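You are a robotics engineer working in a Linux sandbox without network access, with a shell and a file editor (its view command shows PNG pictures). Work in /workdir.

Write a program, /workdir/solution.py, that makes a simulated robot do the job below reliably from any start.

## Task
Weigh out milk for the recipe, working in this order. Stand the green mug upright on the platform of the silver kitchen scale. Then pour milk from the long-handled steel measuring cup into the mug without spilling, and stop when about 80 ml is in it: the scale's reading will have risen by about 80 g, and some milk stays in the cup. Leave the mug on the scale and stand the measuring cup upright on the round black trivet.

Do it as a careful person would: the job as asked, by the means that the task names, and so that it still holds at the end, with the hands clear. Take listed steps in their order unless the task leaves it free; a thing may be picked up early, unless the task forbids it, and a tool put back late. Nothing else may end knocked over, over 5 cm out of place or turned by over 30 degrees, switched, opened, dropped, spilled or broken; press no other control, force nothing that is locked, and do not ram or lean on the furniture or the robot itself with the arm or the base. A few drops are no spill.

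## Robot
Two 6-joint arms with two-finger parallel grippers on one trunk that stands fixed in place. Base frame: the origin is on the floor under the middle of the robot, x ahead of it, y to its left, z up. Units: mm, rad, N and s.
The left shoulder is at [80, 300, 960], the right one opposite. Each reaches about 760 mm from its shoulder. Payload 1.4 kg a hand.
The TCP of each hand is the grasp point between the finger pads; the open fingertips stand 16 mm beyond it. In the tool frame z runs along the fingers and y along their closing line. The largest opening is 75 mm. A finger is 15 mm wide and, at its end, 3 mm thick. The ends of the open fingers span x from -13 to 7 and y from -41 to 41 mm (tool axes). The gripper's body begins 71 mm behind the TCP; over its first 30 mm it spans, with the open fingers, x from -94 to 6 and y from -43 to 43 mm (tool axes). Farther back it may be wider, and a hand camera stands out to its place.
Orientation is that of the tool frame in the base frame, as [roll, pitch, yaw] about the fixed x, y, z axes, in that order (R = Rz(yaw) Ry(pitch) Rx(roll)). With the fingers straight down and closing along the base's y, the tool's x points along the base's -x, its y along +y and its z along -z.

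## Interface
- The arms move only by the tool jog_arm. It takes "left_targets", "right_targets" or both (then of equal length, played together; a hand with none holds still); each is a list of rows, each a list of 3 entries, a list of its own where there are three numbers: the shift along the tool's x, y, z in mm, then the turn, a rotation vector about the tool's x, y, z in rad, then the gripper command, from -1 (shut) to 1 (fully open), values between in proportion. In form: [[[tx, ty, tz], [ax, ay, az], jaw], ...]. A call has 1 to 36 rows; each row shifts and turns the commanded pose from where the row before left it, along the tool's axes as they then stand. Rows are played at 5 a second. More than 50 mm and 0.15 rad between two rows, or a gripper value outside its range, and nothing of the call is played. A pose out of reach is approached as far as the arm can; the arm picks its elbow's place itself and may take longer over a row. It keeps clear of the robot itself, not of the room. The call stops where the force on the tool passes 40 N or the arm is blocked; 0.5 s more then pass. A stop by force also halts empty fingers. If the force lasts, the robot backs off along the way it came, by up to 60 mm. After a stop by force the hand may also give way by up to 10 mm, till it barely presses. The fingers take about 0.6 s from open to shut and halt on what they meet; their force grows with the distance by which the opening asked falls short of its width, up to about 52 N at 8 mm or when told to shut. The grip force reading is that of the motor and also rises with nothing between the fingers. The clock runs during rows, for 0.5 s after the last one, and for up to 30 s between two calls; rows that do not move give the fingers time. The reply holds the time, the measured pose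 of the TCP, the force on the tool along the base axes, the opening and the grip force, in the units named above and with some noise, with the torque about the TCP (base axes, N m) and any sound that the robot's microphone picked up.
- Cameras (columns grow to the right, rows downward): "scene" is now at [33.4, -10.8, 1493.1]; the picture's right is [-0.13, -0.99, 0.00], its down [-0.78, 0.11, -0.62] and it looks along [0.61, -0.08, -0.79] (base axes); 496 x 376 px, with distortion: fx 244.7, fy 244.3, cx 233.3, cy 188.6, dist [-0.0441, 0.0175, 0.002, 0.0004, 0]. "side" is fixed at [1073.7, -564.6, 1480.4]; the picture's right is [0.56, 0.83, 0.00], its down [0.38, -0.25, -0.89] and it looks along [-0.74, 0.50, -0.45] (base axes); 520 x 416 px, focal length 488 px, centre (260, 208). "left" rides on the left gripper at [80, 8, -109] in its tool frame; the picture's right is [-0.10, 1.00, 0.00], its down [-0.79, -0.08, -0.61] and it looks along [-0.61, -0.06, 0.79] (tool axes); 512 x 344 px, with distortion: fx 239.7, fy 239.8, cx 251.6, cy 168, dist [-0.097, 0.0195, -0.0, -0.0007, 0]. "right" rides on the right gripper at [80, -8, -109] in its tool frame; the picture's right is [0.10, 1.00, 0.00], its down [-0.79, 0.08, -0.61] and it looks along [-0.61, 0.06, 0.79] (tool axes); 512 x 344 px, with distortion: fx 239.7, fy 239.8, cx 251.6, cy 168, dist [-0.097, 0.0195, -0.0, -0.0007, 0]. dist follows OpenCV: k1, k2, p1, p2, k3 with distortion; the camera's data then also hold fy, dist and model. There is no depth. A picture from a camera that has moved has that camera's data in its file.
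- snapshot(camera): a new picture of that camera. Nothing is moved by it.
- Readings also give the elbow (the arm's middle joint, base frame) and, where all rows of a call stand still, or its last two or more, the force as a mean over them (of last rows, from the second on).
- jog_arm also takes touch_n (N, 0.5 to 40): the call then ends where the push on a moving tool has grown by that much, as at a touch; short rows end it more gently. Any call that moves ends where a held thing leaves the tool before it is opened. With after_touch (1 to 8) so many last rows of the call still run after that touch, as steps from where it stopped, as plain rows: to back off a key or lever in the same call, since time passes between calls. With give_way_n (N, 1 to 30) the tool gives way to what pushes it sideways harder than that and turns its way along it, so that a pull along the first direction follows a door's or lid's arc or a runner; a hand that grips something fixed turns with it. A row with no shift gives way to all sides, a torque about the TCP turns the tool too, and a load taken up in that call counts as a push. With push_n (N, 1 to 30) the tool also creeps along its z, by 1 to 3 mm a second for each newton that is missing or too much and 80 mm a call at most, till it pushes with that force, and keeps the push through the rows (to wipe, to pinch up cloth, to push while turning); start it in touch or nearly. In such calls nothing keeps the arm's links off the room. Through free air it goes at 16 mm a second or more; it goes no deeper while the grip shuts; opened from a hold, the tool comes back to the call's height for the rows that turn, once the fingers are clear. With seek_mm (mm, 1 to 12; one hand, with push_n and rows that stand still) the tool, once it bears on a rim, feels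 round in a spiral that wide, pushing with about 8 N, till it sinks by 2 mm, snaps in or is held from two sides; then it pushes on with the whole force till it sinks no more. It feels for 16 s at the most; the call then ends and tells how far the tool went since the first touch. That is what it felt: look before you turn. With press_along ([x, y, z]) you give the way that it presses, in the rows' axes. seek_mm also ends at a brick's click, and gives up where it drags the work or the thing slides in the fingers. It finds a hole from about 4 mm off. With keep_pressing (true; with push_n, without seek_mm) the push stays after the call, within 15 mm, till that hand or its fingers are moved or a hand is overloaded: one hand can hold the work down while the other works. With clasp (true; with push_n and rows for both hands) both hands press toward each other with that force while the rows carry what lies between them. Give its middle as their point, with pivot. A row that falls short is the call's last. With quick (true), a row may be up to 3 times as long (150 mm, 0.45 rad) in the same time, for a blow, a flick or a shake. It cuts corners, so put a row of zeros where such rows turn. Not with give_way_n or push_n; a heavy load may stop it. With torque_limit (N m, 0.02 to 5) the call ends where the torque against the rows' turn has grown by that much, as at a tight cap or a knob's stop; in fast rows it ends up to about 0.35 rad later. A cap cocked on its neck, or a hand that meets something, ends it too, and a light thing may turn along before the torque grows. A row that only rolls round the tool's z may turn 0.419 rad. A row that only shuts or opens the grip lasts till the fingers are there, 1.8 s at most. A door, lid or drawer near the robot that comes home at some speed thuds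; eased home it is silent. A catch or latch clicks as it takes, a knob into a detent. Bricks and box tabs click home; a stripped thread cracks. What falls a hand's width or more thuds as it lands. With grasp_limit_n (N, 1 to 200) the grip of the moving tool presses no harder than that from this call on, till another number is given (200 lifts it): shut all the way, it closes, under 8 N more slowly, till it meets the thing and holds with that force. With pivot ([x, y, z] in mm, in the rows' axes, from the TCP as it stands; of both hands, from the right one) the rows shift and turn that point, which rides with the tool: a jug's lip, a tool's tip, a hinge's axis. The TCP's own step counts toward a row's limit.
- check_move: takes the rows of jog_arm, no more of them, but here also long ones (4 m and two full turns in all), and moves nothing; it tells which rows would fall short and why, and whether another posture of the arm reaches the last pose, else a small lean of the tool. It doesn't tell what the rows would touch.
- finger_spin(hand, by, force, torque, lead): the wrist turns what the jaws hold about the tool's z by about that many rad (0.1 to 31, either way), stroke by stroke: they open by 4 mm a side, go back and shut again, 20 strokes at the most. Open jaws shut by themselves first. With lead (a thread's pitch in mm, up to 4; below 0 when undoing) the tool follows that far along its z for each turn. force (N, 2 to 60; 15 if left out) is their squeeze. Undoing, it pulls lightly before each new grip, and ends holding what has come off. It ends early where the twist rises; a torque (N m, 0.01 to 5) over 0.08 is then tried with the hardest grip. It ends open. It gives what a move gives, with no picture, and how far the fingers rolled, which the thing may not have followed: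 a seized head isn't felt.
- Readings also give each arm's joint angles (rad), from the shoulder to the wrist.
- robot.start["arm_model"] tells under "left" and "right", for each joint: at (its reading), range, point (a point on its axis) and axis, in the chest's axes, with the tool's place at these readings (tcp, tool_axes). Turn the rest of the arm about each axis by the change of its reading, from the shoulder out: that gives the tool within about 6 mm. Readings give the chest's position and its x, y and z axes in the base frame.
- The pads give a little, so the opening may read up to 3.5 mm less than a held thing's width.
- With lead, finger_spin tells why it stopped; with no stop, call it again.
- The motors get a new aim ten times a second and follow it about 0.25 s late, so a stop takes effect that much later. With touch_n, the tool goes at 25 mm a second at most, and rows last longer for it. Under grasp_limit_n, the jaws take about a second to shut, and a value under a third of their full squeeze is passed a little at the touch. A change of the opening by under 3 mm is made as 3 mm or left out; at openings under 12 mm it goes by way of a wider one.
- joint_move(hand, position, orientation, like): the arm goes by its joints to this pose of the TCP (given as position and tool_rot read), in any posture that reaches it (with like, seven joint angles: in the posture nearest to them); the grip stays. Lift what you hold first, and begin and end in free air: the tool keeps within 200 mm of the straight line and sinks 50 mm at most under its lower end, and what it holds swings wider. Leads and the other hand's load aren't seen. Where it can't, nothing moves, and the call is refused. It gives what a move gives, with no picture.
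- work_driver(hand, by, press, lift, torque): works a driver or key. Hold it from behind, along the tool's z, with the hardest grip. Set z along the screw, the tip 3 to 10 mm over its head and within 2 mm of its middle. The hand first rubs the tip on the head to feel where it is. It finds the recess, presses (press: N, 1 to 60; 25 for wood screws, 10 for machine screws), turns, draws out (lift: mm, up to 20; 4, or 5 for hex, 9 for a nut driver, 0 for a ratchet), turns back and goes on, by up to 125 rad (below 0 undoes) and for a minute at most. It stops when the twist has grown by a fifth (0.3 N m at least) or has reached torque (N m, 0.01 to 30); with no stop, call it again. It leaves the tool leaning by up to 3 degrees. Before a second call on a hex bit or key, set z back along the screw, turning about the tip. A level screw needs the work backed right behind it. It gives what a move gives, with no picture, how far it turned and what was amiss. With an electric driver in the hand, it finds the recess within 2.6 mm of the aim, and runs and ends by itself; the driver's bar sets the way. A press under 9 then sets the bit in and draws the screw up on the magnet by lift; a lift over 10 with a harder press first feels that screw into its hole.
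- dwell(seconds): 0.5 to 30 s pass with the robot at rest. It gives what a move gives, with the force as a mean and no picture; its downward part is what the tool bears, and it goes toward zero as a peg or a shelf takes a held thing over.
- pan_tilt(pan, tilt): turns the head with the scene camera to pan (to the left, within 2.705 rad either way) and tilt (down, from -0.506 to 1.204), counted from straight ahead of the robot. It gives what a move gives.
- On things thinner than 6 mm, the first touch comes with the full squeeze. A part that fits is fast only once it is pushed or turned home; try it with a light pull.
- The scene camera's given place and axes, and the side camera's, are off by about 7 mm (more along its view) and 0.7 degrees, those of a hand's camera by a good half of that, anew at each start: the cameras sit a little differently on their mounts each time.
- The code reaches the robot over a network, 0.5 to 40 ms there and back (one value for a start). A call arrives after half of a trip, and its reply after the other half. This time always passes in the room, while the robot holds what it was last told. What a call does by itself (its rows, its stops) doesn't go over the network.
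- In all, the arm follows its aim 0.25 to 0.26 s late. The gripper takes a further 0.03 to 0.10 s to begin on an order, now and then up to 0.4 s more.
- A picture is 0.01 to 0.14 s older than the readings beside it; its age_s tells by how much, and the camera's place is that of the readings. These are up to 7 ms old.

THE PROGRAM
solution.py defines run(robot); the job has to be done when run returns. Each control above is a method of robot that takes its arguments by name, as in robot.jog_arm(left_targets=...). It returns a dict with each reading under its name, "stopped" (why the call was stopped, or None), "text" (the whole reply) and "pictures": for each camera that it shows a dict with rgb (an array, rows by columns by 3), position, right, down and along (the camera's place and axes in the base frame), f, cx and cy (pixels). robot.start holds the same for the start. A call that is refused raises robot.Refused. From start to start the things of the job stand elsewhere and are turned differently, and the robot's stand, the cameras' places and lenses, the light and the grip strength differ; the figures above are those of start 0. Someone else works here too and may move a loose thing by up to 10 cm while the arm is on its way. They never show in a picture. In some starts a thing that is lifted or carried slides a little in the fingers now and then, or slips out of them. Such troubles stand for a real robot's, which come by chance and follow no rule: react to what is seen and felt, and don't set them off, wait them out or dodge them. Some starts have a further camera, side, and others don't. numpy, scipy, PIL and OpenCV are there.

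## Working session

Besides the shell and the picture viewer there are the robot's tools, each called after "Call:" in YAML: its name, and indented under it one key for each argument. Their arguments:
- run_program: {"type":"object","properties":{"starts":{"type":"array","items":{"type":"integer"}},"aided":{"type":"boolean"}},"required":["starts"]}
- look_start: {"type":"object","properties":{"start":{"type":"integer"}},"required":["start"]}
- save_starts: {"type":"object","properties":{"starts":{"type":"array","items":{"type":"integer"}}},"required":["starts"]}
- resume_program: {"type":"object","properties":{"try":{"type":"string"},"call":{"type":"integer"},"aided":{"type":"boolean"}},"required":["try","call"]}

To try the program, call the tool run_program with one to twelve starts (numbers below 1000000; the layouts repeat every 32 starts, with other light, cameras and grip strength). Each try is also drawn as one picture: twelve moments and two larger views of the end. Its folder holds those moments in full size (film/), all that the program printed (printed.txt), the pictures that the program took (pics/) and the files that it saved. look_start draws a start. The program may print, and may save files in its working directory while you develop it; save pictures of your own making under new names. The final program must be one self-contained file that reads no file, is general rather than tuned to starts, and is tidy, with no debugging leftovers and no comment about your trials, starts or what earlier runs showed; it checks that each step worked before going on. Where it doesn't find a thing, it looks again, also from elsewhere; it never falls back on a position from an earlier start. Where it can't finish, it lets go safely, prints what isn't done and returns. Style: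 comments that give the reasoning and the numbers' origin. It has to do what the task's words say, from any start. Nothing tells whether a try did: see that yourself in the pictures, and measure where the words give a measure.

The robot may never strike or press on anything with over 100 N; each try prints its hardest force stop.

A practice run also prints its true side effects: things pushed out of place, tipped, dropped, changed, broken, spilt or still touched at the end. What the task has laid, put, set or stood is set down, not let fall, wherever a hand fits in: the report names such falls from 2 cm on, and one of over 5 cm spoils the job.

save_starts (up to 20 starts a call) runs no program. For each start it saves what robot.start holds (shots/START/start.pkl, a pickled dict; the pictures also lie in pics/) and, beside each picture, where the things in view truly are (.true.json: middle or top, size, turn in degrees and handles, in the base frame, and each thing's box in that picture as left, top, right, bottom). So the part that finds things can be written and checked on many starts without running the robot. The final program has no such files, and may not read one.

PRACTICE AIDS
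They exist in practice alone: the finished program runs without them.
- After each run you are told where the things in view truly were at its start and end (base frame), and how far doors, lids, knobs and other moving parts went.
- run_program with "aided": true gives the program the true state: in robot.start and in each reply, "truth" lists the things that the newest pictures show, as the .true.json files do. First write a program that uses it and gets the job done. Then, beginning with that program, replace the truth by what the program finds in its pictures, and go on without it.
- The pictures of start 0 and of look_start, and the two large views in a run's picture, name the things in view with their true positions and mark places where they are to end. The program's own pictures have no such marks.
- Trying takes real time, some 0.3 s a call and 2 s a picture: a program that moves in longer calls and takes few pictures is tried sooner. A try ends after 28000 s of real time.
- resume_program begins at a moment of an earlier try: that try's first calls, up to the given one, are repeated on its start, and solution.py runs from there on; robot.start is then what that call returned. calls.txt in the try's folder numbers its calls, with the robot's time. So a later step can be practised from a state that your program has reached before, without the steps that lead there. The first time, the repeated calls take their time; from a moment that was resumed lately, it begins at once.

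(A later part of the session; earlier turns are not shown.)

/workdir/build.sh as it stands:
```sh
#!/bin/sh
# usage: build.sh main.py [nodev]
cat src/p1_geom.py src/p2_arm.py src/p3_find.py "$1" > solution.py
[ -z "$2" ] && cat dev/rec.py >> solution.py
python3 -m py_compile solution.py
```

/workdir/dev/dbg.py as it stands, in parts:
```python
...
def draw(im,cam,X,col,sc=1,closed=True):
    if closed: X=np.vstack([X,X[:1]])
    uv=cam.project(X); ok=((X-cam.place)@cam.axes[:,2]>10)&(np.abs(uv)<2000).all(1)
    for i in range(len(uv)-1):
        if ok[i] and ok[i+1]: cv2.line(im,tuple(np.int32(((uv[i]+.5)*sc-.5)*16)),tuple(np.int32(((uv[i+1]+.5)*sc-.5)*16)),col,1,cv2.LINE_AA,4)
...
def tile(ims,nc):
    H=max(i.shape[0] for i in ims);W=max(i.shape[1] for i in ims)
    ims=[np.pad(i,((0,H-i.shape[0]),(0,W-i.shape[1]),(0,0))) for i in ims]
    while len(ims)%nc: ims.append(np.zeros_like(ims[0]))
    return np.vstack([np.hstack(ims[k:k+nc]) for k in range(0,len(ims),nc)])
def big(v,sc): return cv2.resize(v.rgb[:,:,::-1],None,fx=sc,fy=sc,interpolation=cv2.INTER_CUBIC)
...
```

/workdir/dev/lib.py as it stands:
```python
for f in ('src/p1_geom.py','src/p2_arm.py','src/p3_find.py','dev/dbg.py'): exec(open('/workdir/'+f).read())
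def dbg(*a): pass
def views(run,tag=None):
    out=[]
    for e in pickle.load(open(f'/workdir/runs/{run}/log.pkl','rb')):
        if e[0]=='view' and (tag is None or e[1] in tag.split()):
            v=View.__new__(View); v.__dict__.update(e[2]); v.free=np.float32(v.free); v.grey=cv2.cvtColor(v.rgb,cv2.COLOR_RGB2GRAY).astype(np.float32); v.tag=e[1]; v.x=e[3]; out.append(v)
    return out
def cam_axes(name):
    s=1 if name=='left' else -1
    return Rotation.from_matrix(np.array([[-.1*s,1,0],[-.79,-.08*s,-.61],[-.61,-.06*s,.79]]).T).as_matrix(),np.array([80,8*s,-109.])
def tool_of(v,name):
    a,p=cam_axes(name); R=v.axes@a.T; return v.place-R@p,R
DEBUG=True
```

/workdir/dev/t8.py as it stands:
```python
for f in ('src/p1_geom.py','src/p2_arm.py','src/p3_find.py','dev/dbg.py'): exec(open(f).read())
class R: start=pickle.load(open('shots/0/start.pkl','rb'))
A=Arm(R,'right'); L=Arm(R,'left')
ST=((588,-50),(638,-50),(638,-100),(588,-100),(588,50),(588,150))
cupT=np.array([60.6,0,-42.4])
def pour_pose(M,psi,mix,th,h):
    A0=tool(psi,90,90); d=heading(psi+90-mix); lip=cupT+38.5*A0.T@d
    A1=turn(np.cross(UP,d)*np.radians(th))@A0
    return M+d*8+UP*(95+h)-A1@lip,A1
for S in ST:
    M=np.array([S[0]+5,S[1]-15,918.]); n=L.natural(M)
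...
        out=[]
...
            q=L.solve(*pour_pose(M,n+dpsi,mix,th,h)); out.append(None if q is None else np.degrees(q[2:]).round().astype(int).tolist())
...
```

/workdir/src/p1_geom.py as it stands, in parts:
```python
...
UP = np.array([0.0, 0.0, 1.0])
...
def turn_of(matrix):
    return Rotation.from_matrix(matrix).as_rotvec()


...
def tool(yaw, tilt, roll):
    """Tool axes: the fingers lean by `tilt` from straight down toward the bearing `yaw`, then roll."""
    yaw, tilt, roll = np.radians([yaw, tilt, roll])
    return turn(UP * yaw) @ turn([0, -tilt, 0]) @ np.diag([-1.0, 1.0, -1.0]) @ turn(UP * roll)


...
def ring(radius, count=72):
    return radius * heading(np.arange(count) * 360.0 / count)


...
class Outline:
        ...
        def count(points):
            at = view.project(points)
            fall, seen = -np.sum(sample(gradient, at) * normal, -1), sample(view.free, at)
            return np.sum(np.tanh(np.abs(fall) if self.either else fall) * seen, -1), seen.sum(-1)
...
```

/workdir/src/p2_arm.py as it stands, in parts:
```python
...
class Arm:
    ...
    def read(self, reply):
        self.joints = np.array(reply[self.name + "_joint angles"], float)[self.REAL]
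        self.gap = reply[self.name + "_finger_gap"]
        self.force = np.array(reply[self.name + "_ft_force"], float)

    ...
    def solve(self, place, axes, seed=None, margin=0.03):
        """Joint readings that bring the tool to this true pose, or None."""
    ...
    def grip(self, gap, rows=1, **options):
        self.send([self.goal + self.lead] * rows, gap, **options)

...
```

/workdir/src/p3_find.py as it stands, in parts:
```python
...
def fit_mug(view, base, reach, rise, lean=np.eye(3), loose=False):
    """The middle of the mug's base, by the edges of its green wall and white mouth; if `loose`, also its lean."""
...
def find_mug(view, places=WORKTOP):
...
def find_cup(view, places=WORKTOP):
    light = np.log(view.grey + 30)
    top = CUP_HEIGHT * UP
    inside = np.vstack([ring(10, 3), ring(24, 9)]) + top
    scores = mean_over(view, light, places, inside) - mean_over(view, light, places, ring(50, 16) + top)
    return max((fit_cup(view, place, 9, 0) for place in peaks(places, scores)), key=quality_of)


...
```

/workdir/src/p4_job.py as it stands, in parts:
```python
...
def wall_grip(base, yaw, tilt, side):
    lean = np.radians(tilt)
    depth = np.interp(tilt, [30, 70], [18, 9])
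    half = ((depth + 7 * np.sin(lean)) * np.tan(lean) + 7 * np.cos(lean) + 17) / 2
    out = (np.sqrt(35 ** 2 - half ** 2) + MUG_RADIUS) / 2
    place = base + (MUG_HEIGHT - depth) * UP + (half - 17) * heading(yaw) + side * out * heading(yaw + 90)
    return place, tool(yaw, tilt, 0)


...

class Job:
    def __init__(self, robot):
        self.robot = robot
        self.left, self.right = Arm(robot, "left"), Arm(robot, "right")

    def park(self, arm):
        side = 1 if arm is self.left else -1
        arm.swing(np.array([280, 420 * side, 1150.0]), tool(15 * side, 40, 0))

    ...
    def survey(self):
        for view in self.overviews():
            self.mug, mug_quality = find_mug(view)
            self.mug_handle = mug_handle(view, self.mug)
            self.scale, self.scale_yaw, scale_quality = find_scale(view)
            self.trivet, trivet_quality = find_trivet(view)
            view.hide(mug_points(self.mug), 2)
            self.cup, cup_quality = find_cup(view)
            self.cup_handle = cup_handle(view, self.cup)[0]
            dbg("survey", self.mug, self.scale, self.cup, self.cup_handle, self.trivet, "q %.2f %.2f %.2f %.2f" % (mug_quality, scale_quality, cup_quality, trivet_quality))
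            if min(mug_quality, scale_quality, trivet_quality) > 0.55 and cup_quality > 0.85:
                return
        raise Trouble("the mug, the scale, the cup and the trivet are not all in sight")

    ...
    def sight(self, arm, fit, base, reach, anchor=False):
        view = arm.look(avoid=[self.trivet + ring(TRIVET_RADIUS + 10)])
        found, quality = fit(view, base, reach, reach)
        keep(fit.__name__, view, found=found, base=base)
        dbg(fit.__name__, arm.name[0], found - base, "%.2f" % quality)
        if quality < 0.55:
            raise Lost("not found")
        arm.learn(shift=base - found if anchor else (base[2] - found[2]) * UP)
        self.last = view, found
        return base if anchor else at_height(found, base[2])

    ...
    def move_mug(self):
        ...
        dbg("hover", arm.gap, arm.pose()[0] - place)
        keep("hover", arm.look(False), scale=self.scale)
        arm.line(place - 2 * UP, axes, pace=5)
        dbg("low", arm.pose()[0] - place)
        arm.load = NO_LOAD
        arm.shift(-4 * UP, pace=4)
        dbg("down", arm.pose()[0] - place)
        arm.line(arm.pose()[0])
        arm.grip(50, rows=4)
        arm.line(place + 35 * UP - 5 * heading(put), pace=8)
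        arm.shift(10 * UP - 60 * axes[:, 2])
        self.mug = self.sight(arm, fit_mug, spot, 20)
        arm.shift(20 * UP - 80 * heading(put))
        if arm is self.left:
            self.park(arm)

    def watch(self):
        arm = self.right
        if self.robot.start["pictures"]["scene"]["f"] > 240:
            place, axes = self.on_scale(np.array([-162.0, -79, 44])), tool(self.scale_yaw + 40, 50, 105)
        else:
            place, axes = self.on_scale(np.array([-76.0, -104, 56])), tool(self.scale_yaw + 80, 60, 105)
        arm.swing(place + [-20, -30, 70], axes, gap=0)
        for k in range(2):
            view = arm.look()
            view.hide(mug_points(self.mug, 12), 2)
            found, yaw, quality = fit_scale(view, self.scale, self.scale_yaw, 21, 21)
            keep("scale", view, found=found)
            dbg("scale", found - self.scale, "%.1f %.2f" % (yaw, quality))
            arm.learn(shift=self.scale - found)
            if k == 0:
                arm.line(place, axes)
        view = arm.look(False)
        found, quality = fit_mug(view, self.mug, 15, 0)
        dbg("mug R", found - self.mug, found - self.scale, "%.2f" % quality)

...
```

View /workdir/start0/pics/000_scene.png

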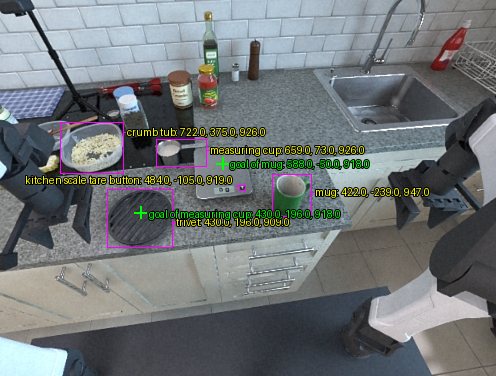

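```bash
cd /workdir && ls runs | tail -20 && cat runs/011_start0/dbg.txt && cat dev/dbg.py && cat src/exp3.py
```

```text
003_start7
004_start0
004_start3
004_start5
005_start7
006_start0
006_start12
006_start20
006_start3
006_start30
006_start5
007_start0
008_start0
009_start0
010_start0
011_start0
 sq r [ 3.5  2.9 -2. ] 0.13 151
 sq r [-0.1  0.1  0.2] 0.22 194
import pickle
np.set_printoptions(precision=2,suppress=True,linewidth=200)
def draw(im,cam,X,col,sc=1,closed=True):
    if closed: X=np.vstack([X,X[:1]])
    uv=cam.project(X); ok=((X-cam.place)@cam.axes[:,2]>10)&(np.abs(uv)<2000).all(1)
    for i in range(len(uv)-1):
        if ok[i] and ok[i+1]: cv2.line(im,tuple(np.int32(((uv[i]+.5)*sc-.5)*16)),tuple(np.int32(((uv[i+1]+.5)*sc-.5)*16)),col,1,cv2.LINE_AA,4)
def rect(c,a,b):
    P=np.array([[a,b,0],[-a,b,0],[-a,-b,0],[a,-b,0],[a,b,0]])
    return np.array(c)+np.vstack([np.linspace(P[i],P[i+1],20) for i in range(4)])
def tile(ims,nc):
    H=max(i.shape[0] for i in ims);W=max(i.shape[1] for i in ims)
    ims=[np.pad(i,((0,H-i.shape[0]),(0,W-i.shape[1]),(0,0))) for i in ims]
    while len(ims)%nc: ims.append(np.zeros_like(ims[0]))
    return np.vstack([np.hstack(ims[k:k+nc]) for k in range(0,len(ims),nc)])
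def big(v,sc): return cv2.resize(v.rgb[:,:,::-1],None,fx=sc,fy=sc,interpolation=cv2.INTER_CUBIC)
def rectify(cam,o,ex,ey,xr,yr,ppm):
    xs=np.arange(xr[0],xr[1],1/ppm); ys=np.arange(yr[0],yr[1],1/ppm)
    X=np.array(o)+xs[None,:,None]*np.array(ex)+ys[:,None,None]*np.array(ey)
    uv=cam.project(X).astype(np.float32)
    return cv2.remap(cam.rgb,uv[...,0],uv[...,1],cv2.INTER_CUBIC)
def gridim(im,xr,yr,ppm,step=10):
    im=im[:,:,::-1].copy(); ov=im.copy()
    for x in range(int(np.ceil(xr[0]/step))*step,int(xr[1]),step):
        u=int((x-xr[0])*ppm); cv2.line(ov,(u,0),(u,im.shape[0]),(0,0,255) if x==0 else (0,255,255),1)
    for y in range(int(np.ceil(yr[0]/step))*step,int(yr[1]),step):
        v=int((y-yr[0])*ppm); cv2.line(ov,(0,v),(im.shape[1],v),(0,0,255) if y==0 else (0,255,255),1)
    im=cv2.addWeighted(im,0.8,ov,0.2,0)
    for x in range(int(np.ceil(xr[0]/step/2))*step*2,int(xr[1]),step*2): cv2.putText(im,str(x),(int((x-xr[0])*ppm),10),0,0.35,(0,0,255))
    for y in range(int(np.ceil(yr[0]/step/2))*step*2,int(yr[1]),step*2): cv2.putText(im,str(y),(0,int((y-yr[0])*ppm)),0,0.35,(0,0,255))
    return im
def hand_view(entry,name):
    _,tag,r,H=entry; v=View(r['pictures'][name]); h=H[name]
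    p=np.array(h[name+'_position']); R=Rotation.from_euler('xyz',h[name+'_tool_rot']).as_matrix()
    for part in gripper_parts(h[name+'_finger_gap']): v.hide(p+part@R.T,8)
    return v,p,R
exec(open('/dev/null').read())
def run(robot):
    job = Job(robot); arm = job.right; arm.jaw=-1
    arm.shift(40*UP); arm.shift([-80,-40,0]); job.park(arm)
    for v in job.overviews(): break
    mug=np.array([496,-171,900.]); yaw=arm.natural(mug)
    arm.swing(mug - 110 * heading(yaw) + 170 * UP, tool(yaw, 25, 0), gap=42); keep('mug',arm.look())
    place, axes = wall_grip(mug, yaw, 46, 1)
    arm.line(place - 65 * axes[:, 2] + 25 * UP, axes, pace=15); keep('mug',arm.look())
```

```bash
cd /workdir && python3 - <<'E'
import re
s=open('src/p4_job.py').read()
s=s.replace("self.mug, mug_quality = find_mug(view)","self.mug, _, mug_quality = find_mug(view)")
s=s.replace("self.cup, cup_quality = find_cup(view)","self.cup, _, cup_quality = find_cup(view)")
s=s.replace("found, quality = fit(view, base, reach, reach)","found, _, quality = fit(view, base, reach, reach)")
s=s.replace("found, quality = fit_mug(view, self.mug, 15, 0)","found, _, quality = fit_mug(view, self.mug, 15, 0)")
s=s.replace("""    depth = np.interp(tilt, [30, 70], [18, 9])
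""","""    depth = max(9.0, (35 - 7 * np.cos(lean)) / np.tan(lean) - 7 * np.sin(lean))
""")
s=s.replace("gap=56)","gap=44)").replace("arm.grip(50, rows=4)","arm.grip(42, rows=4)")
s=s.replace("if quality < 0.55:\n            raise Lost","if quality < 0.45:\n            raise Lost")
open('src/p4_job.py','w').write(s)
E
./build.sh src/p4_job.py && echo ok
```

```text
ok
```

Call:
run_program:
  starts: [3,5]

```text
start 3: the program crashed; ended at 59 s after 36 calls; force stops 0; side effects: none; picture: runs/012_start3/film.png
truly, at the start (base frame, mm): mug middle [595.0, -231.0, 947.0], turned 131.0 degrees; kitchen scale pan top [638.0, -50.0, 918.0], turned -90.0 degrees; measuring cup middle [709.0, 73.0, 926.0], turned -90.0 degrees; trivet top [525.0, 183.0, 918.0], turned -85.0 degrees; trivet middle [525.0, 183.0, 909.0], turned -85.0 degrees; kitchen scale tare button middle [534.0, -105.0, 919.0], slid to -0.0 (shut 0.0, open 2.0); top right drawer unit drawer middle [609.0, -200.0, 781.0], slid to 0.0 (shut 0.0, open 475.0); right base cupboard door middle [409.0, 201.0, 511.0], turned to 0.0 degrees (shut 0.0, open 108.0); kitchen scale middle [620.0, -50.0, 909.0], turned -90.0 degrees; second right drawer unit drawer middle [609.0, -200.0, 637.0], slid to 0.0 (shut 0.0, open 475.0)
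truly, at the end (base frame, mm): mug middle [638.0, -52.0, 965.0], turned 165.0 degrees; kitchen scale pan top [638.0, -50.0, 918.0], turned -90.0 degrees; measuring cup middle [709.0, 73.0, 926.0], turned -90.0 degrees; trivet top [525.0, 183.0, 918.0], turned -85.0 degrees; kitchen scale tare button middle [534.0, -105.0, 919.0], slid to -0.0 (shut 0.0, open 2.0); kitchen scale middle [620.0, -50.0, 909.0], turned -90.0 degrees; top right drawer unit drawer middle [609.0, -200.0, 781.0], slid to 0.0 (shut 0.0, open 475.0); trivet middle [525.0, 183.0, 909.0], turned -85.0 degrees
truly, parts that move: kitchen scale tare button slides from 0 (shut) to 2 (open) mm: -0 at the start, -0 to -0 on the way, -0 at the end; top right drawer unit drawer slides from 0 (shut) to 475 (open) mm: 0 at the start, 0 to 0 on the way, 0 at the end; right base cupboard door turns from 0 (shut) to 108 (open) degrees: 0 at the start, 0 to 0 on the way, 0 at the end; second right drawer unit drawer slides from 0 (shut) to 475 (open) mm: 0 at the start, 0 to 0 on the way, 0 at the end
Traceback (most recent call last):
  File "solution.py", line 900, in run
    try: _run(_Rec(robot))
         ~~~~^^^^^^^^^^^^^
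  File "solution.py", line 876, in run
    job.watch()
    ~~~~~~~~~^^
  File "solution.py", line 761, in watch
    arm.swing(place + [-20, -30, 70], axes, gap=0)
    ~~~~~~~~~^^^^^^^^^^^^^^^^^^^^^^^^^^^^^^^^^^^^^
  File "solution.py", line 376, in swing
    raise Trouble("the %s arm cannot reach %s" % (self.name, np.round(place)))
<run_path>.Trouble: the right arm cannot reach [ 525. -189. 1044.]

start 5: the program crashed; ended at 45 s after 27 calls; force stops 0; side effects: none; picture: runs/012_start5/film.png
truly, at the start (base frame, mm): mug middle [481.0, -274.0, 947.0], turned 118.0 degrees; kitchen scale pan top [588.0, -100.0, 918.0], turned -90.0 degrees; measuring cup middle [659.0, 23.0, 926.0], turned -90.0 degrees; trivet top [423.0, 159.0, 918.0], turned -39.0 degrees; trivet middle [423.0, 159.0, 909.0], turned -39.0 degrees; kitchen scale tare button middle [484.0, -155.0, 919.0], slid to -0.0 (shut 0.0, open 2.0); crumb tub middle [722.0, 325.0, 926.0], turned -73.0 degrees
truly, at the end (base frame, mm): mug middle [596.0, -99.0, 965.0], turned 148.0 degrees; kitchen scale pan top [588.0, -100.0, 918.0], turned -90.0 degrees; measuring cup middle [659.0, 23.0, 926.0], turned -90.0 degrees; trivet top [423.0, 159.0, 918.0], turned -39.0 degrees; kitchen scale tare button middle [484.0, -155.0, 919.0], slid to -0.0 (shut 0.0, open 2.0); kitchen scale middle [570.0, -100.0, 909.0], turned -90.0 degrees; top right drawer unit drawer middle [559.0, -250.0, 781.0], slid to 0.0 (shut 0.0, open 475.0); trivet middle [423.0, 159.0, 909.0], turned -39.0 degrees
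truly, parts that move: kitchen scale tare button slides from 0 (shut) to 2 (open) mm: -0 at the start, -0 to -0 on the way, -0 at the end; top right drawer unit drawer slides from 0 (shut) to 475 (open) mm: 0 at the start, 0 to 0 on the way, 0 at the end; second right drawer unit drawer slides from 0 (shut) to 475 (open) mm: 0 at the start, 0 to 0 on the way, 0 at the end
Traceback (most recent call last):
  File "solution.py", line 900, in run
    try: _run(_Rec(robot))
         ~~~~^^^^^^^^^^^^^
  File "solution.py", line 876, in run
    job.watch()
    ~~~~~~~~~^^
  File "solution.py", line 761, in watch
    arm.swing(place + [-20, -30, 70], axes, gap=0)
    ~~~~~~~~~^^^^^^^^^^^^^^^^^^^^^^^^^^^^^^^^^^^^^
  File "solution.py", line 376, in swing
    raise Trouble("the %s arm cannot reach %s" % (self.name, np.round(place)))
<run_path>.Trouble: the right arm cannot reach [ 475. -234. 1044.]
```

```bash
cd /workdir && cat dev/t9.py && cat runs/012_start3/dbg.txt runs/012_start5/dbg.txt
```

```text
exec(open('dev/t8.py').read().split('for S in ST')[0])
def balls(arm,q,gap):
    p,Ax,_=arm.chain(q); B=[]
    for z in (16,0,-20): B.append((0,0,z,10+gap/2))
    for x,z in ((-20,-20),(-40,-35),(-65,-48),(-85,-55),(0,-50)): B.append((x,0,z,24+gap/2))
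    for x in (-90,-60,-30,0):
        for y in (-35,0,35): B.append((x,y,-75,16))
    for z in (-100,-125,-166): B.append((-44,0,z,34))
    for x,z in ((80,-109),(92,-125),(50,-125),(10,-125)): B.append((x,0,z,20))
    B=np.array(B,float); P=np.c_[p+B[:,:3]@Ax.T,B[:,3]]
    rot=np.eye(3); sh=np.zeros(3); pts=[]
    for a,pt,c in zip(q-arm.at,arm.points,arm.cross):
        pts.append(rot@pt+sh); rot=rot@(np.eye(3)+np.sin(a)*c+(1-np.cos(a))*c@c); sh=pts[-1]-rot@pt
    w=p+Ax@[-44,0,-166]
    ex=[np.r_[w+(pts[3]-w)*t,38] for t in (.5,1)]+[np.r_[pts[3]+(pts[2]-pts[3])*t,35] for t in (.2,.4,.6,.8,1)]
    return np.vstack([P,ex])
CAMA=np.array([[.1,1,0],[-.79,.08,-.61],[-.61,.06,.79]]).T; CAMA=Rotation.from_matrix(CAMA).as_matrix(); CAMP=np.array([80,-8,-109.])
LB={}
for S in ST:
    M=np.array([S[0]+5,S[1]-15,918.]); n=L.natural(M)
    LB[S]=np.vstack([balls(L,L.solve(*pour_pose(M,n-35,-20,th,h)),2) for th,h in ((0,90),(10,72),(18,62),(30,55),(45,52),(65,42))])
pic=dict(R.start['pictures']['right']); res=[]
base=View(dict(pic,position=CAMP,right=CAMA[:,0],down=CAMA[:,1],along=CAMA[:,2]))
for part in gripper_parts(2): base.hide(part,8)
base.free[:25]=0; base.free[:,:25]=0; base.free[:,-25:]=0
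def vis(p,Ax,X):
    loc=(X-p)@Ax; return sample(base.free,base.project(loc))*((loc-CAMP)@CAMA[:,2]>0)
LCD=np.array([-105,0,918.])+grid([-12,12],[-30,0,30],[0]); MR=np.array([5,-15,1013.])+ring(39,12); MB=np.array([5,-15,930.])+ring(39,12); CUP=np.array([-15,-15,1080.])+ring(39,8)
for az in (5,20,35,50,65,80,95):
 for el in (25,32,40):
  for r in (200,230,260):
   cam=np.array([-105,0,918.])+r*(-np.cos(np.radians(el))*heading(az)+np.sin(np.radians(el))*UP)
   for yaw in range(-20,111,10):
    for tilt in range(10,91,10):
     for roll in range(-105,106,15):
      Ax=tool(yaw,tilt,roll); p=cam-Ax@CAMP
      if p[2]<955 or vis(p,Ax,LCD).min()<1: continue
      res.append((az,el,r,yaw,tilt,roll,p,vis(p,Ax,MR).mean(),vis(p,Ax,MB).mean(),vis(p,Ax,CUP).mean()))
print(len(res)); res=[x for x in res if x[8]>-1]; print(len(res)); out=[]
for x in res:
    Ax=tool(*x[3:6]); cl=[]
    for S in ((588,150),(638,-100),(588,-100)):
        o=np.r_[S,0]; q=A.solve(x[6]+o,Ax,margin=0.15)
        if q is None: break
        B=balls(A,q,2); c1=(np.linalg.norm(B[:,None,:3]-LB[S][None,:,:3],axis=2)-B[:,None,3]-LB[S][None,:,3]).min()
        c2=(B[:,2]-B[:,3]-918).min(); c3=np.maximum(np.hypot(B[:,0]-S[0]-5,B[:,1]-S[1]+15)-77,B[:,2]-1013)-B[:,3]
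        cl.append((c1,c2,c3.min()))
        if min(cl[-1])<15: break
    else: out.append((np.min(cl,0),x))

out.sort(key=lambda o:-min(o[0][0]-10,o[0][1],o[0][2]))
for r in (200,230,260):
  for el in (25,32,40):
    for c,x in [o for o in out if o[1][1]==el and o[1][2]==r][:2]+[o for o in out if o[1][1]==el and o[1][2]==r and o[1][7]>.6 and o[1][8]>.6][:1]: print(c.round(),x[:6],x[6].round(),np.round(x[7:],2))
survey [ 608.4 -246.6  900. ] [621.5 -55.7 918. ] [706.5 107.2 900. ] -88.5 [526.7 171.  918. ] q 0.87 0.79 0.99 0.78
 sq r [ 1.8 -1.3  1.8] 0.12 216
fit_mug r [ 4.3 12.3  5.6] 0.89
plan right handle 125 take -9 put 21 final 156 43 61 62.5
 sq r [-0.2  0.  -0. ] 0.23 343
fit_mug r [-1.7  0.4  1.1] 0.84
 sq r [-0.   0.1  0.3] 0.27 335
fit_mug r [-1.5 -1.1 -0.8] 0.82
at mug [-0.3 -1.3  1.3]
gap 12.1
lifted 7.8 [-6.1 -2.3 29.9]
hover 7.8 [-2.7 -1.4 20.6]
low [-1.1  0.1  8.8]
down [0.6 1.9 8. ]
 sq r [-0.1  0.1 -0.1] 0.18 244
fit_mug r [7.4 7.4 3.5] 0.87
survey [ 492.4 -287.2  900. ] [570.6 -99.7 918. ] [658.   65.2 900. ] -90.0 [426.8 153.6 918. ] q 0.79 0.70 0.98 0.82
 sq r [ 0.6 -1.1  0.6] 0.16 192
fit_mug r [ 6.4  0.8 -2.5] 0.86
plan right handle 115 take -28 put 19 final 162 40 43 46.0
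 sq r [-0.1  0.2  0. ] 0.13 169
fit_mug r [-1.  -2.2  2.2] 0.78
 sq r [-0.   0.1  0.2] 0.15 183
fit_mug r [ 0.7 -1.3  0.1] 0.69
at mug [ 0.5  1.  -1. ]
gap 12.7
lifted 6.7 [-5.3  0.1 38.6]
hover 6.5 [-2.3  0.4 24.5]
low [-3.3  0.3 22.4]
down [ 0.6  1.7 21.9]
 sq r [-0.1 -1.3 -0.6] 0.38 176
fit_mug r [24.8  5.   8. ] 0.85
```

```bash
cd /workdir && cat > dev/show.py <<'E'
import sys
exec(open('/workdir/dev/lib.py').read())
out,sc,nc=sys.argv[1],float(sys.argv[2]),int(sys.argv[3]); ims=[]
for spec in sys.argv[4:]:
    run,tags=spec.split(':')[:2]; vs=views(run,tags.replace(',',' '))
    if spec.count(':')==2: vs=[vs[int(i)] for i in spec.split(':')[2].split(',') if int(i)<len(vs)]
    for v in vs:
        im=big(v,sc); cv2.putText(im,run+' '+v.tag+' '+str(v.x.get('angle','')),(4,14),0,0.45,(0,255,255)); ims.append(im)
cv2.imwrite(out,tile(ims,nc))
E
python3 dev/show.py /tmp/a.png 1 3 012_start5:fit_mug,lift,hover 012_start3:fit_mug,lift,hover
```

```text
(no output)
```

View /tmp/a.png

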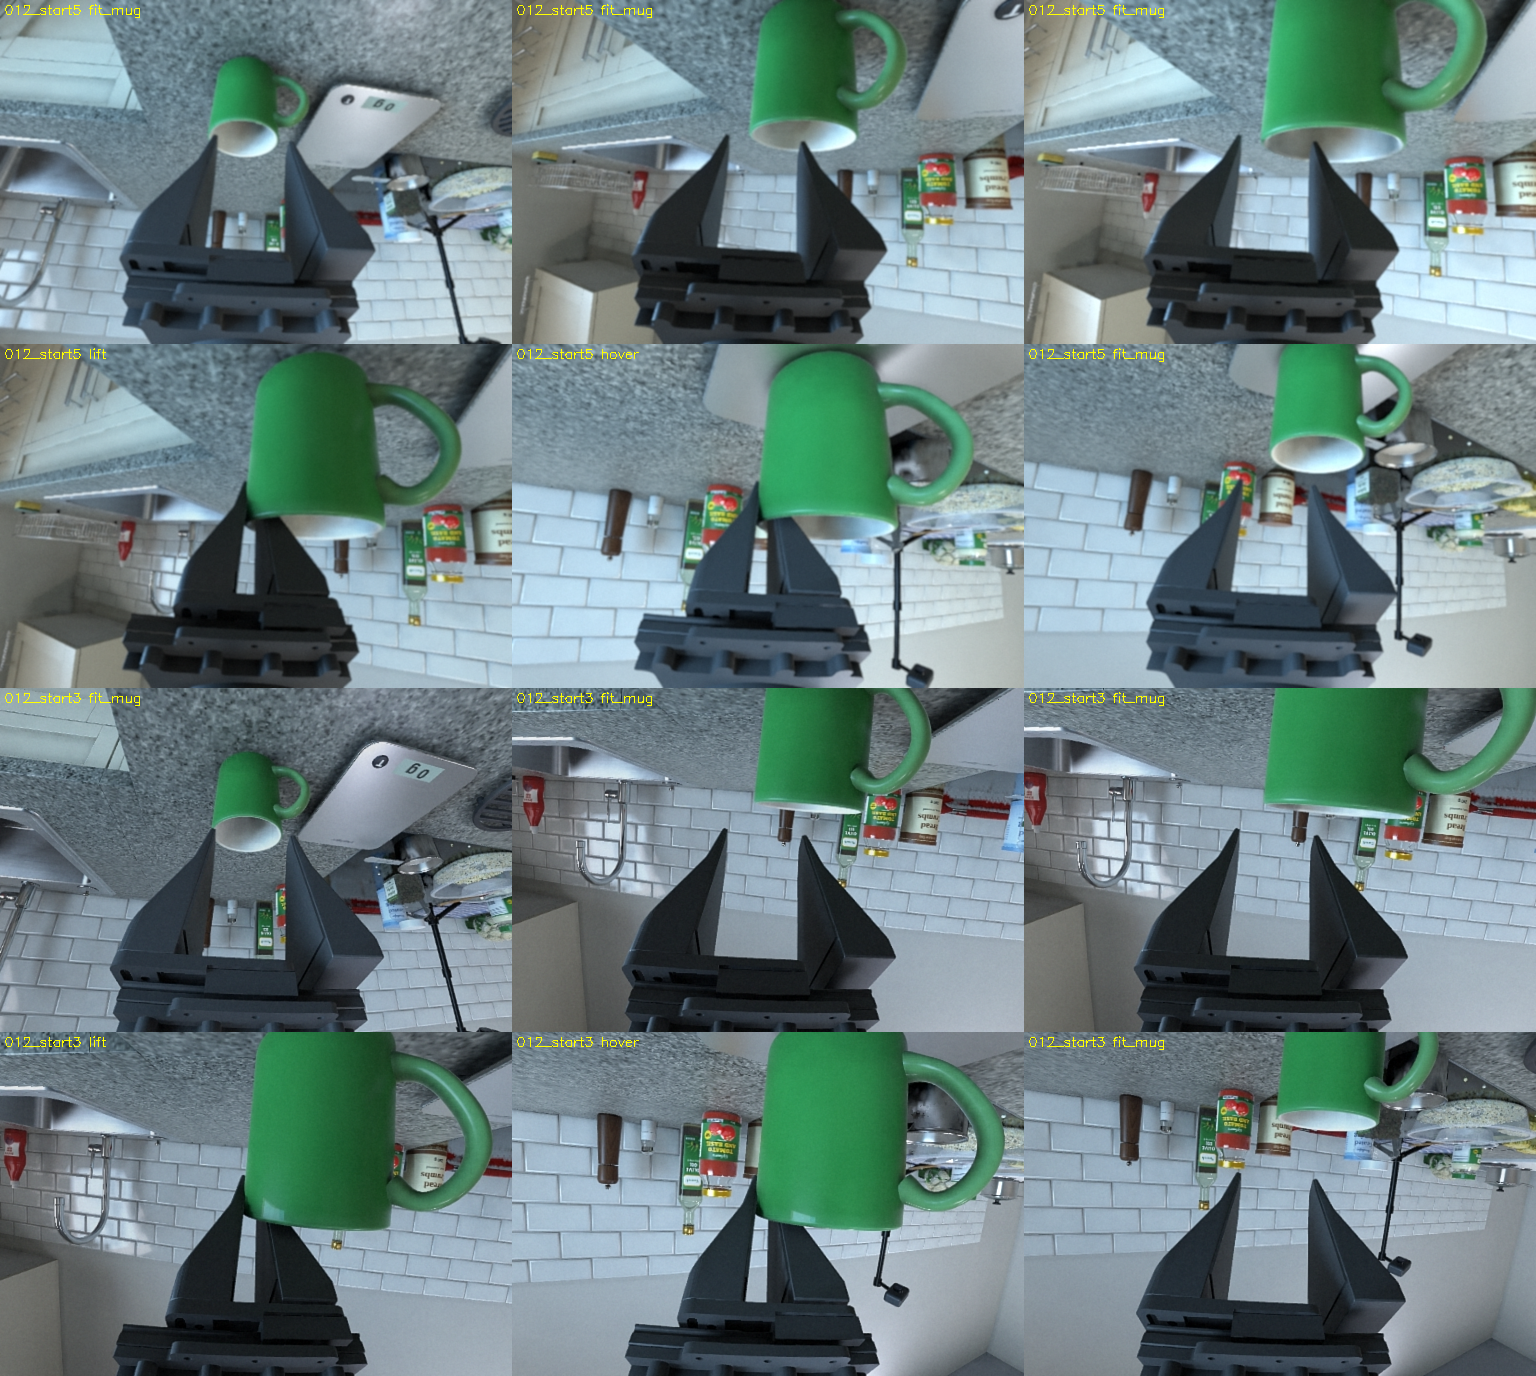

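```bash
cd /workdir && cat > dev/t14.py <<'E'
import sys,time
exec(open('/workdir/dev/lib.py').read()); 
src=open('src/p4_job.py').read(); exec(src[:src.index('class Job')])
ims=[]
for run,tilt,side in (('012_start5',43,-1),('012_start3',61,-1)):
    p0,A0=wall_grip(np.zeros(3),0,tilt,side); held=A0.T@(-p0); lean0=A0.T
    for v in views(run,'lift hover'):
        p,A=tool_of(v,'right'); base=p+A@held; lean=A@lean0
        t=time.time(); b,l,q=fit_mug(v,base,24,24,lean,True)
        print(run,v.tag,'slid',A0@A.T@(b-base),'rim',A0@A.T@(b+95*l[:,2]-base-95*lean[:,2]),'lean',np.degrees(A0@A.T@turn_of(l@lean.T)),q,time.time()-t, b)
        im=big(v,1.5)
        for bb,ll,col in ((base,lean,(0,0,255)),(b,l,(0,255,255))):
            for h in (0,95): draw(im,v,bb+(ring(39)+h*UP)@ll.T,col,1.5)
        ims.append(im)
for v in views('011_start0','mug'):
    base=np.array([496,-171,900.])
    t=time.time();b,l,q=fit_mug(v,base,35,35,np.eye(3),True); print(b,np.degrees(turn_of(l)),q,time.time()-t, fit_mug(v,base,35,35)[::2])
    im=big(v,1.5)
    for h in (0,95): draw(im,v,b+(ring(39)+h*UP)@l.T,(0,255,255),1.5)
    ims.append(im)
cv2.imwrite('/tmp/a.png',tile(ims,2))
E
python3 dev/t14.py
```

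```text
012_start5 lift slid [ 21.6    5.13 -16.52] rim [ 13.24   4.62 -16.89] lean [ 0.31 -5.05 -0.01] 0.8349470404714522 0.24130535125732422 [ 506.86 -296.2   921.54]
012_start5 hover slid [ 23.8    6.17 -21.31] rim [ 22.43   6.43 -21.32] lean [-0.16 -0.82  0.  ] 0.6792978398557842 0.22980713844299316 [ 610.54 -101.21  921.04]
012_start3 lift slid [17.68  3.21  0.28] rim [ 7.75  4.7  -0.26] lean [-0.9  -6.   -0.11] 0.7507228374226645 0.22282767295837402 [ 613.45 -249.4   928.97]
012_start3 hover slid [17.89  4.33 -0.55] rim [10.52  3.   -0.84] lean [ 0.8  -4.45  0.03] 0.7306162136392842 0.2654073238372803 [655.37 -62.62 937.07]
[ 496.48 -149.58  907.03] [ 5.55 -0.89  0.03] 0.6445048007329068 0.2543349266052246 (array([ 496.85, -150.71,  906.27]), np.float64(0.597929827239889))
[ 493.03 -144.2   909.81] [19.06 -0.45  0.05] 0.9032813617569766 0.3146700859069824 (array([ 502.16, -152.74,  905.57]), np.float64(0.24150993212231942))
```

View /tmp/a.png

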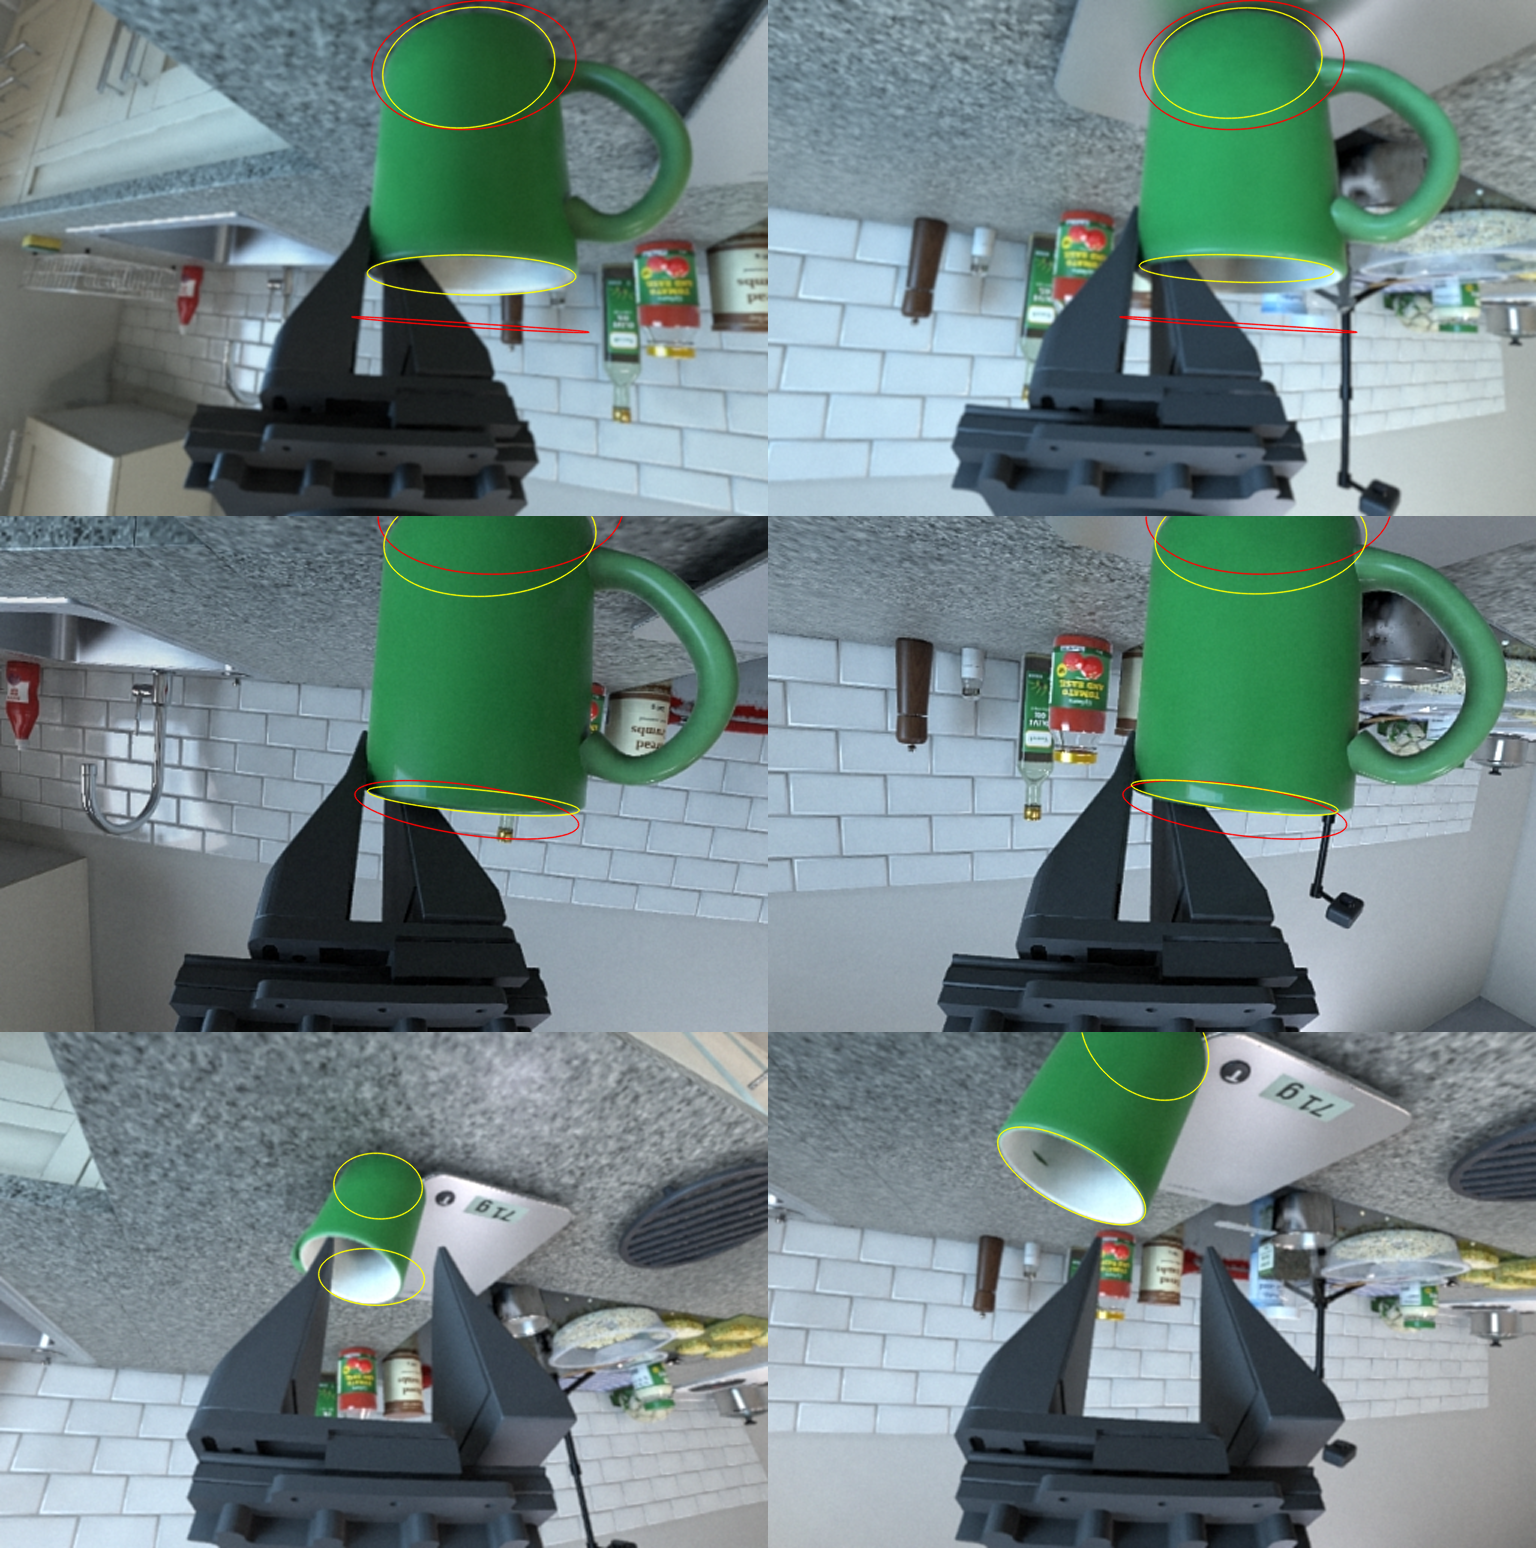

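```bash
cd /workdir && for d in runs/00[5-9]* runs/010*; do echo == $d; grep -E "^(plan|gap|lifted|hover|low|down)" $d/dbg.txt 2>/dev/null| head -8; done; cat runs/012_start5/calls.txt | cut -c1-150 | sed -n 12,24p
```

```text
== runs/005_start7
== runs/006_start0
== runs/006_start12
== runs/006_start20
== runs/006_start3
== runs/006_start30
== runs/006_start5
== runs/007_start0
gap 9.0 [ 0.4  1.  -4.1] [-1.5 -0.4 -0.1]
gap 7.9 [-7.9 -2.8 33.2] [-0.5 -0.7 -5.7]
gap 7.9 [-6.8 -1.7 10.7] [-6.4 -4.1 -5.6]
low [-4.   0.8  1.9] [7.4 2.7 0.2]
down 8.0 [-5.5  1.  -0.6] [3.2 0.7 1.6]
down 4.0 [-4.8 -0.  -0. ] [6.3 3.6 4.4]
down 0.0 [-5.1 -0.2 -1.1] [5.7 3.2 4. ]
down -4.0 [-5.4 -0.7 -1.6] [9.3 5.9 7.4]
== runs/008_start0
gap 0.0 [-0.1  0.4 -0.7] [-0.4 -0.2  1.1]
gap 0.0 [ 4.2  0.1 55.8] [-0.1  0.6 -2.2]
gap 0.0 [ 2.9 -1.6 48.1] [-5.8 -3.5 -2.6]
low [ 4.3  1.1 13.1] [7.1 3.6 2. ]
down [ 1.   1.2 -7.5] [-5.7 -3.1 -1.1]
== runs/009_start0
plan right handle -75 take 13 put 25 final -64 40 43 43.0
gap 8.3
lifted 3.2 [-3.7 -4.6 38.7]
hover 3.2 [ 1.7  0.  27.1]
low [-0.1  0.4 24.5]
down [ 1.4  1.6 22.4]
== runs/010_start0
plan right handle -75 take 13 put 25 final -64 40 46 46.0
plan right handle -75 take 3 put 25 final -54 40 46 46.0
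gap 9.0
lifted 8.6 [-5.1 -1.2 36.4]
12 21.6 s jog_arm
13 23.4 s jog_arm
14 25.4 s jog_arm
15 25.4 s snapshot
16 31.3 s jog_arm
17 32.0 s jog_arm
18 32.8 s jog_arm
19 32.8 s snapshot
20 35.1 s jog_arm
21 36.0 s jog_arm
22 37.1 s jog_arm
23 39.9 s jog_arm
24 41.0 s jog_arm
```

```bash
cd /workdir && cat dev/t8.py; cat > dev/t15.py <<'E'
exec(open('dev/t8.py').read().split('for S in ST')[0])
print(A.limits)
for S in ST:
  for off,ax in (((-180,-79,962),(40,50,105)),((-94,-104,974),(80,60,105))):
    for d in ((0,0,0),(-20,-30,70),(-20,-50,30)):
        q=A.solve(np.r_[S,0]+np.array(off)+d,tool(*ax)); print(S,ax,d,None if q is None else q.round(2))
E
python3 dev/t15.py | head -60
```

```text
for f in ('src/p1_geom.py','src/p2_arm.py','src/p3_find.py','dev/dbg.py'): exec(open(f).read())
class R: start=pickle.load(open('shots/0/start.pkl','rb'))
A=Arm(R,'right'); L=Arm(R,'left')
ST=((588,-50),(638,-50),(638,-100),(588,-100),(588,50),(588,150))
cupT=np.array([60.6,0,-42.4])
def pour_pose(M,psi,mix,th,h):
    A0=tool(psi,90,90); d=heading(psi+90-mix); lip=cupT+38.5*A0.T@d
    A1=turn(np.cross(UP,d)*np.radians(th))@A0
    return M+d*8+UP*(95+h)-A1@lip,A1
for S in ST:
    M=np.array([S[0]+5,S[1]-15,918.]); n=L.natural(M)
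    for mix,dpsi in ((-20,-35),(-20,-45),(-20,-55),(-30,-45),(-30,-55)):
        out=[]
        for th,h in ((0,85),(18,62),(45,52),(65,42)):
            q=L.solve(*pour_pose(M,n+dpsi,mix,th,h)); out.append(None if q is None else np.degrees(q[2:]).round().astype(int).tolist())
        if S in ((638,-100),(588,150)): print(S,round(n),mix,dpsi,out)
[[-2.58  3.02]
 [-1.54  2.06]
 [ 0.03  3.05]
 [-1.54  1.54]
 [ 0.03  3.11]
 [-2.06  2.06]]
(588, -50) (40, 50, 105) (0, 0, 0) [ 0.19 -0.09  2.35  0.07  1.19  1.49]
(588, -50) (40, 50, 105) (-20, -30, 70) [ 0.09 -0.26  2.2   0.43  1.12  1.41]
(588, -50) (40, 50, 105) (-20, -50, 30) [ 0.01 -0.23  2.33  0.3   1.06  1.34]
(588, -50) (80, 60, 105) (0, 0, 0) [-0.02  0.67  1.34  0.88  0.54  0.56]
(588, -50) (80, 60, 105) (-20, -30, 70) [-0.09  0.6   1.16  1.24  0.53  0.43]
(588, -50) (80, 60, 105) (-20, -50, 30) [-0.14  0.64  1.25  1.18  0.52  0.34]
(638, -50) (40, 50, 105) (0, 0, 0) [0.16 0.1  2.16 0.08 1.17 1.47]
(638, -50) (40, 50, 105) (-20, -30, 70) [ 0.07 -0.07  2.04  0.4   1.11  1.4 ]
(638, -50) (40, 50, 105) (-20, -50, 30) [ 0.01 -0.03  2.16  0.27  1.06  1.34]
(638, -50) (80, 60, 105) (0, 0, 0) [-0.02  0.91  0.92  1.05  0.54  0.57]
(638, -50) (80, 60, 105) (-20, -30, 70) [-0.08  0.89  0.66  1.43  0.53  0.45]
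(638, -50) (80, 60, 105) (-20, -50, 30) [-0.12  0.89  0.82  1.34  0.53  0.37]
(638, -100) (40, 50, 105) (0, 0, 0) [0.01 0.09 2.16 0.15 1.06 1.34]
(638, -100) (40, 50, 105) (-20, -30, 70) [-0.09 -0.05  2.01  0.49  0.99  1.26]
(638, -100) (40, 50, 105) (-20, -50, 30) [-0.16 -0.    2.12  0.36  0.95  1.19]
(638, -100) (80, 60, 105) (0, 0, 0) [-0.12  1.02  0.7   1.32  0.53  0.38]
(638, -100) (80, 60, 105) (-20, -30, 70) None
(638, -100) (80, 60, 105) (-20, -50, 30) None
(588, -100) (40, 50, 105) (0, 0, 0) [ 0.01 -0.1   2.35  0.15  1.06  1.34]
(588, -100) (40, 50, 105) (-20, -30, 70) [-0.11 -0.24  2.17  0.53  0.98  1.24]
(588, -100) (40, 50, 105) (-20, -50, 30) [-0.19 -0.19  2.28  0.4   0.94  1.16]
(588, -100) (80, 60, 105) (0, 0, 0) [-0.13  0.74  1.21  1.12  0.53  0.35]
(588, -100) (80, 60, 105) (-20, -30, 70) [-0.2   0.71  0.98  1.51  0.52  0.2 ]
(588, -100) (80, 60, 105) (-20, -50, 30) [-0.25  0.75  1.07  1.45  0.53  0.12]
(588, 50) (40, 50, 105) (0, 0, 0) [ 0.51  0.04  2.24 -0.01  1.43  1.71]
(588, 50) (40, 50, 105) (-20, -30, 70) [ 0.45 -0.17  2.15  0.31  1.38  1.67]
(588, 50) (40, 50, 105) (-20, -50, 30) [ 0.38 -0.16  2.3   0.15  1.33  1.63]
(588, 50) (80, 60, 105) (0, 0, 0) [0.2  0.63 1.44 0.51 0.63 0.93]
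(588, 50) (80, 60, 105) (-20, -30, 70) [0.14 0.5  1.34 0.8  0.6  0.84]
(588, 50) (80, 60, 105) (-20, -50, 30) [0.1  0.53 1.46 0.72 0.58 0.77]
(588, 150) (40, 50, 105) (0, 0, 0) [0.75 0.25 2.   0.02 1.61 1.86]
(588, 150) (40, 50, 105) (-20, -30, 70) [0.72 0.04 1.95 0.27 1.59 1.85]
(588, 150) (40, 50, 105) (-20, -50, 30) [0.68 0.03 2.12 0.11 1.55 1.82]
(588, 150) (80, 60, 105) (0, 0, 0) [0.4  0.71 1.33 0.34 0.76 1.18]
(588, 150) (80, 60, 105) (-20, -30, 70) [0.36 0.55 1.31 0.56 0.73 1.13]
(588, 150) (80, 60, 105) (-20, -50, 30) [0.32 0.55 1.46 0.44 0.7  1.08]
```

```bash
cd /workdir && python3 - <<'E'
s=open('src/p4_job.py').read()
s=s.replace("""    depth = max(9.0, (35 - 7 * np.cos(lean)) / np.tan(lean) - 7 * np.sin(lean))
""","""    depth = np.interp(tilt, [30, 70], [18, 9])
""")
s=s.replace("""if self.robot.start["pictures"]["scene"]["f"] > 240:""","if True:")
open('src/p4_job.py','w').write(s)
E
./build.sh src/p4_job.py && echo ok
```

```text
ok
```

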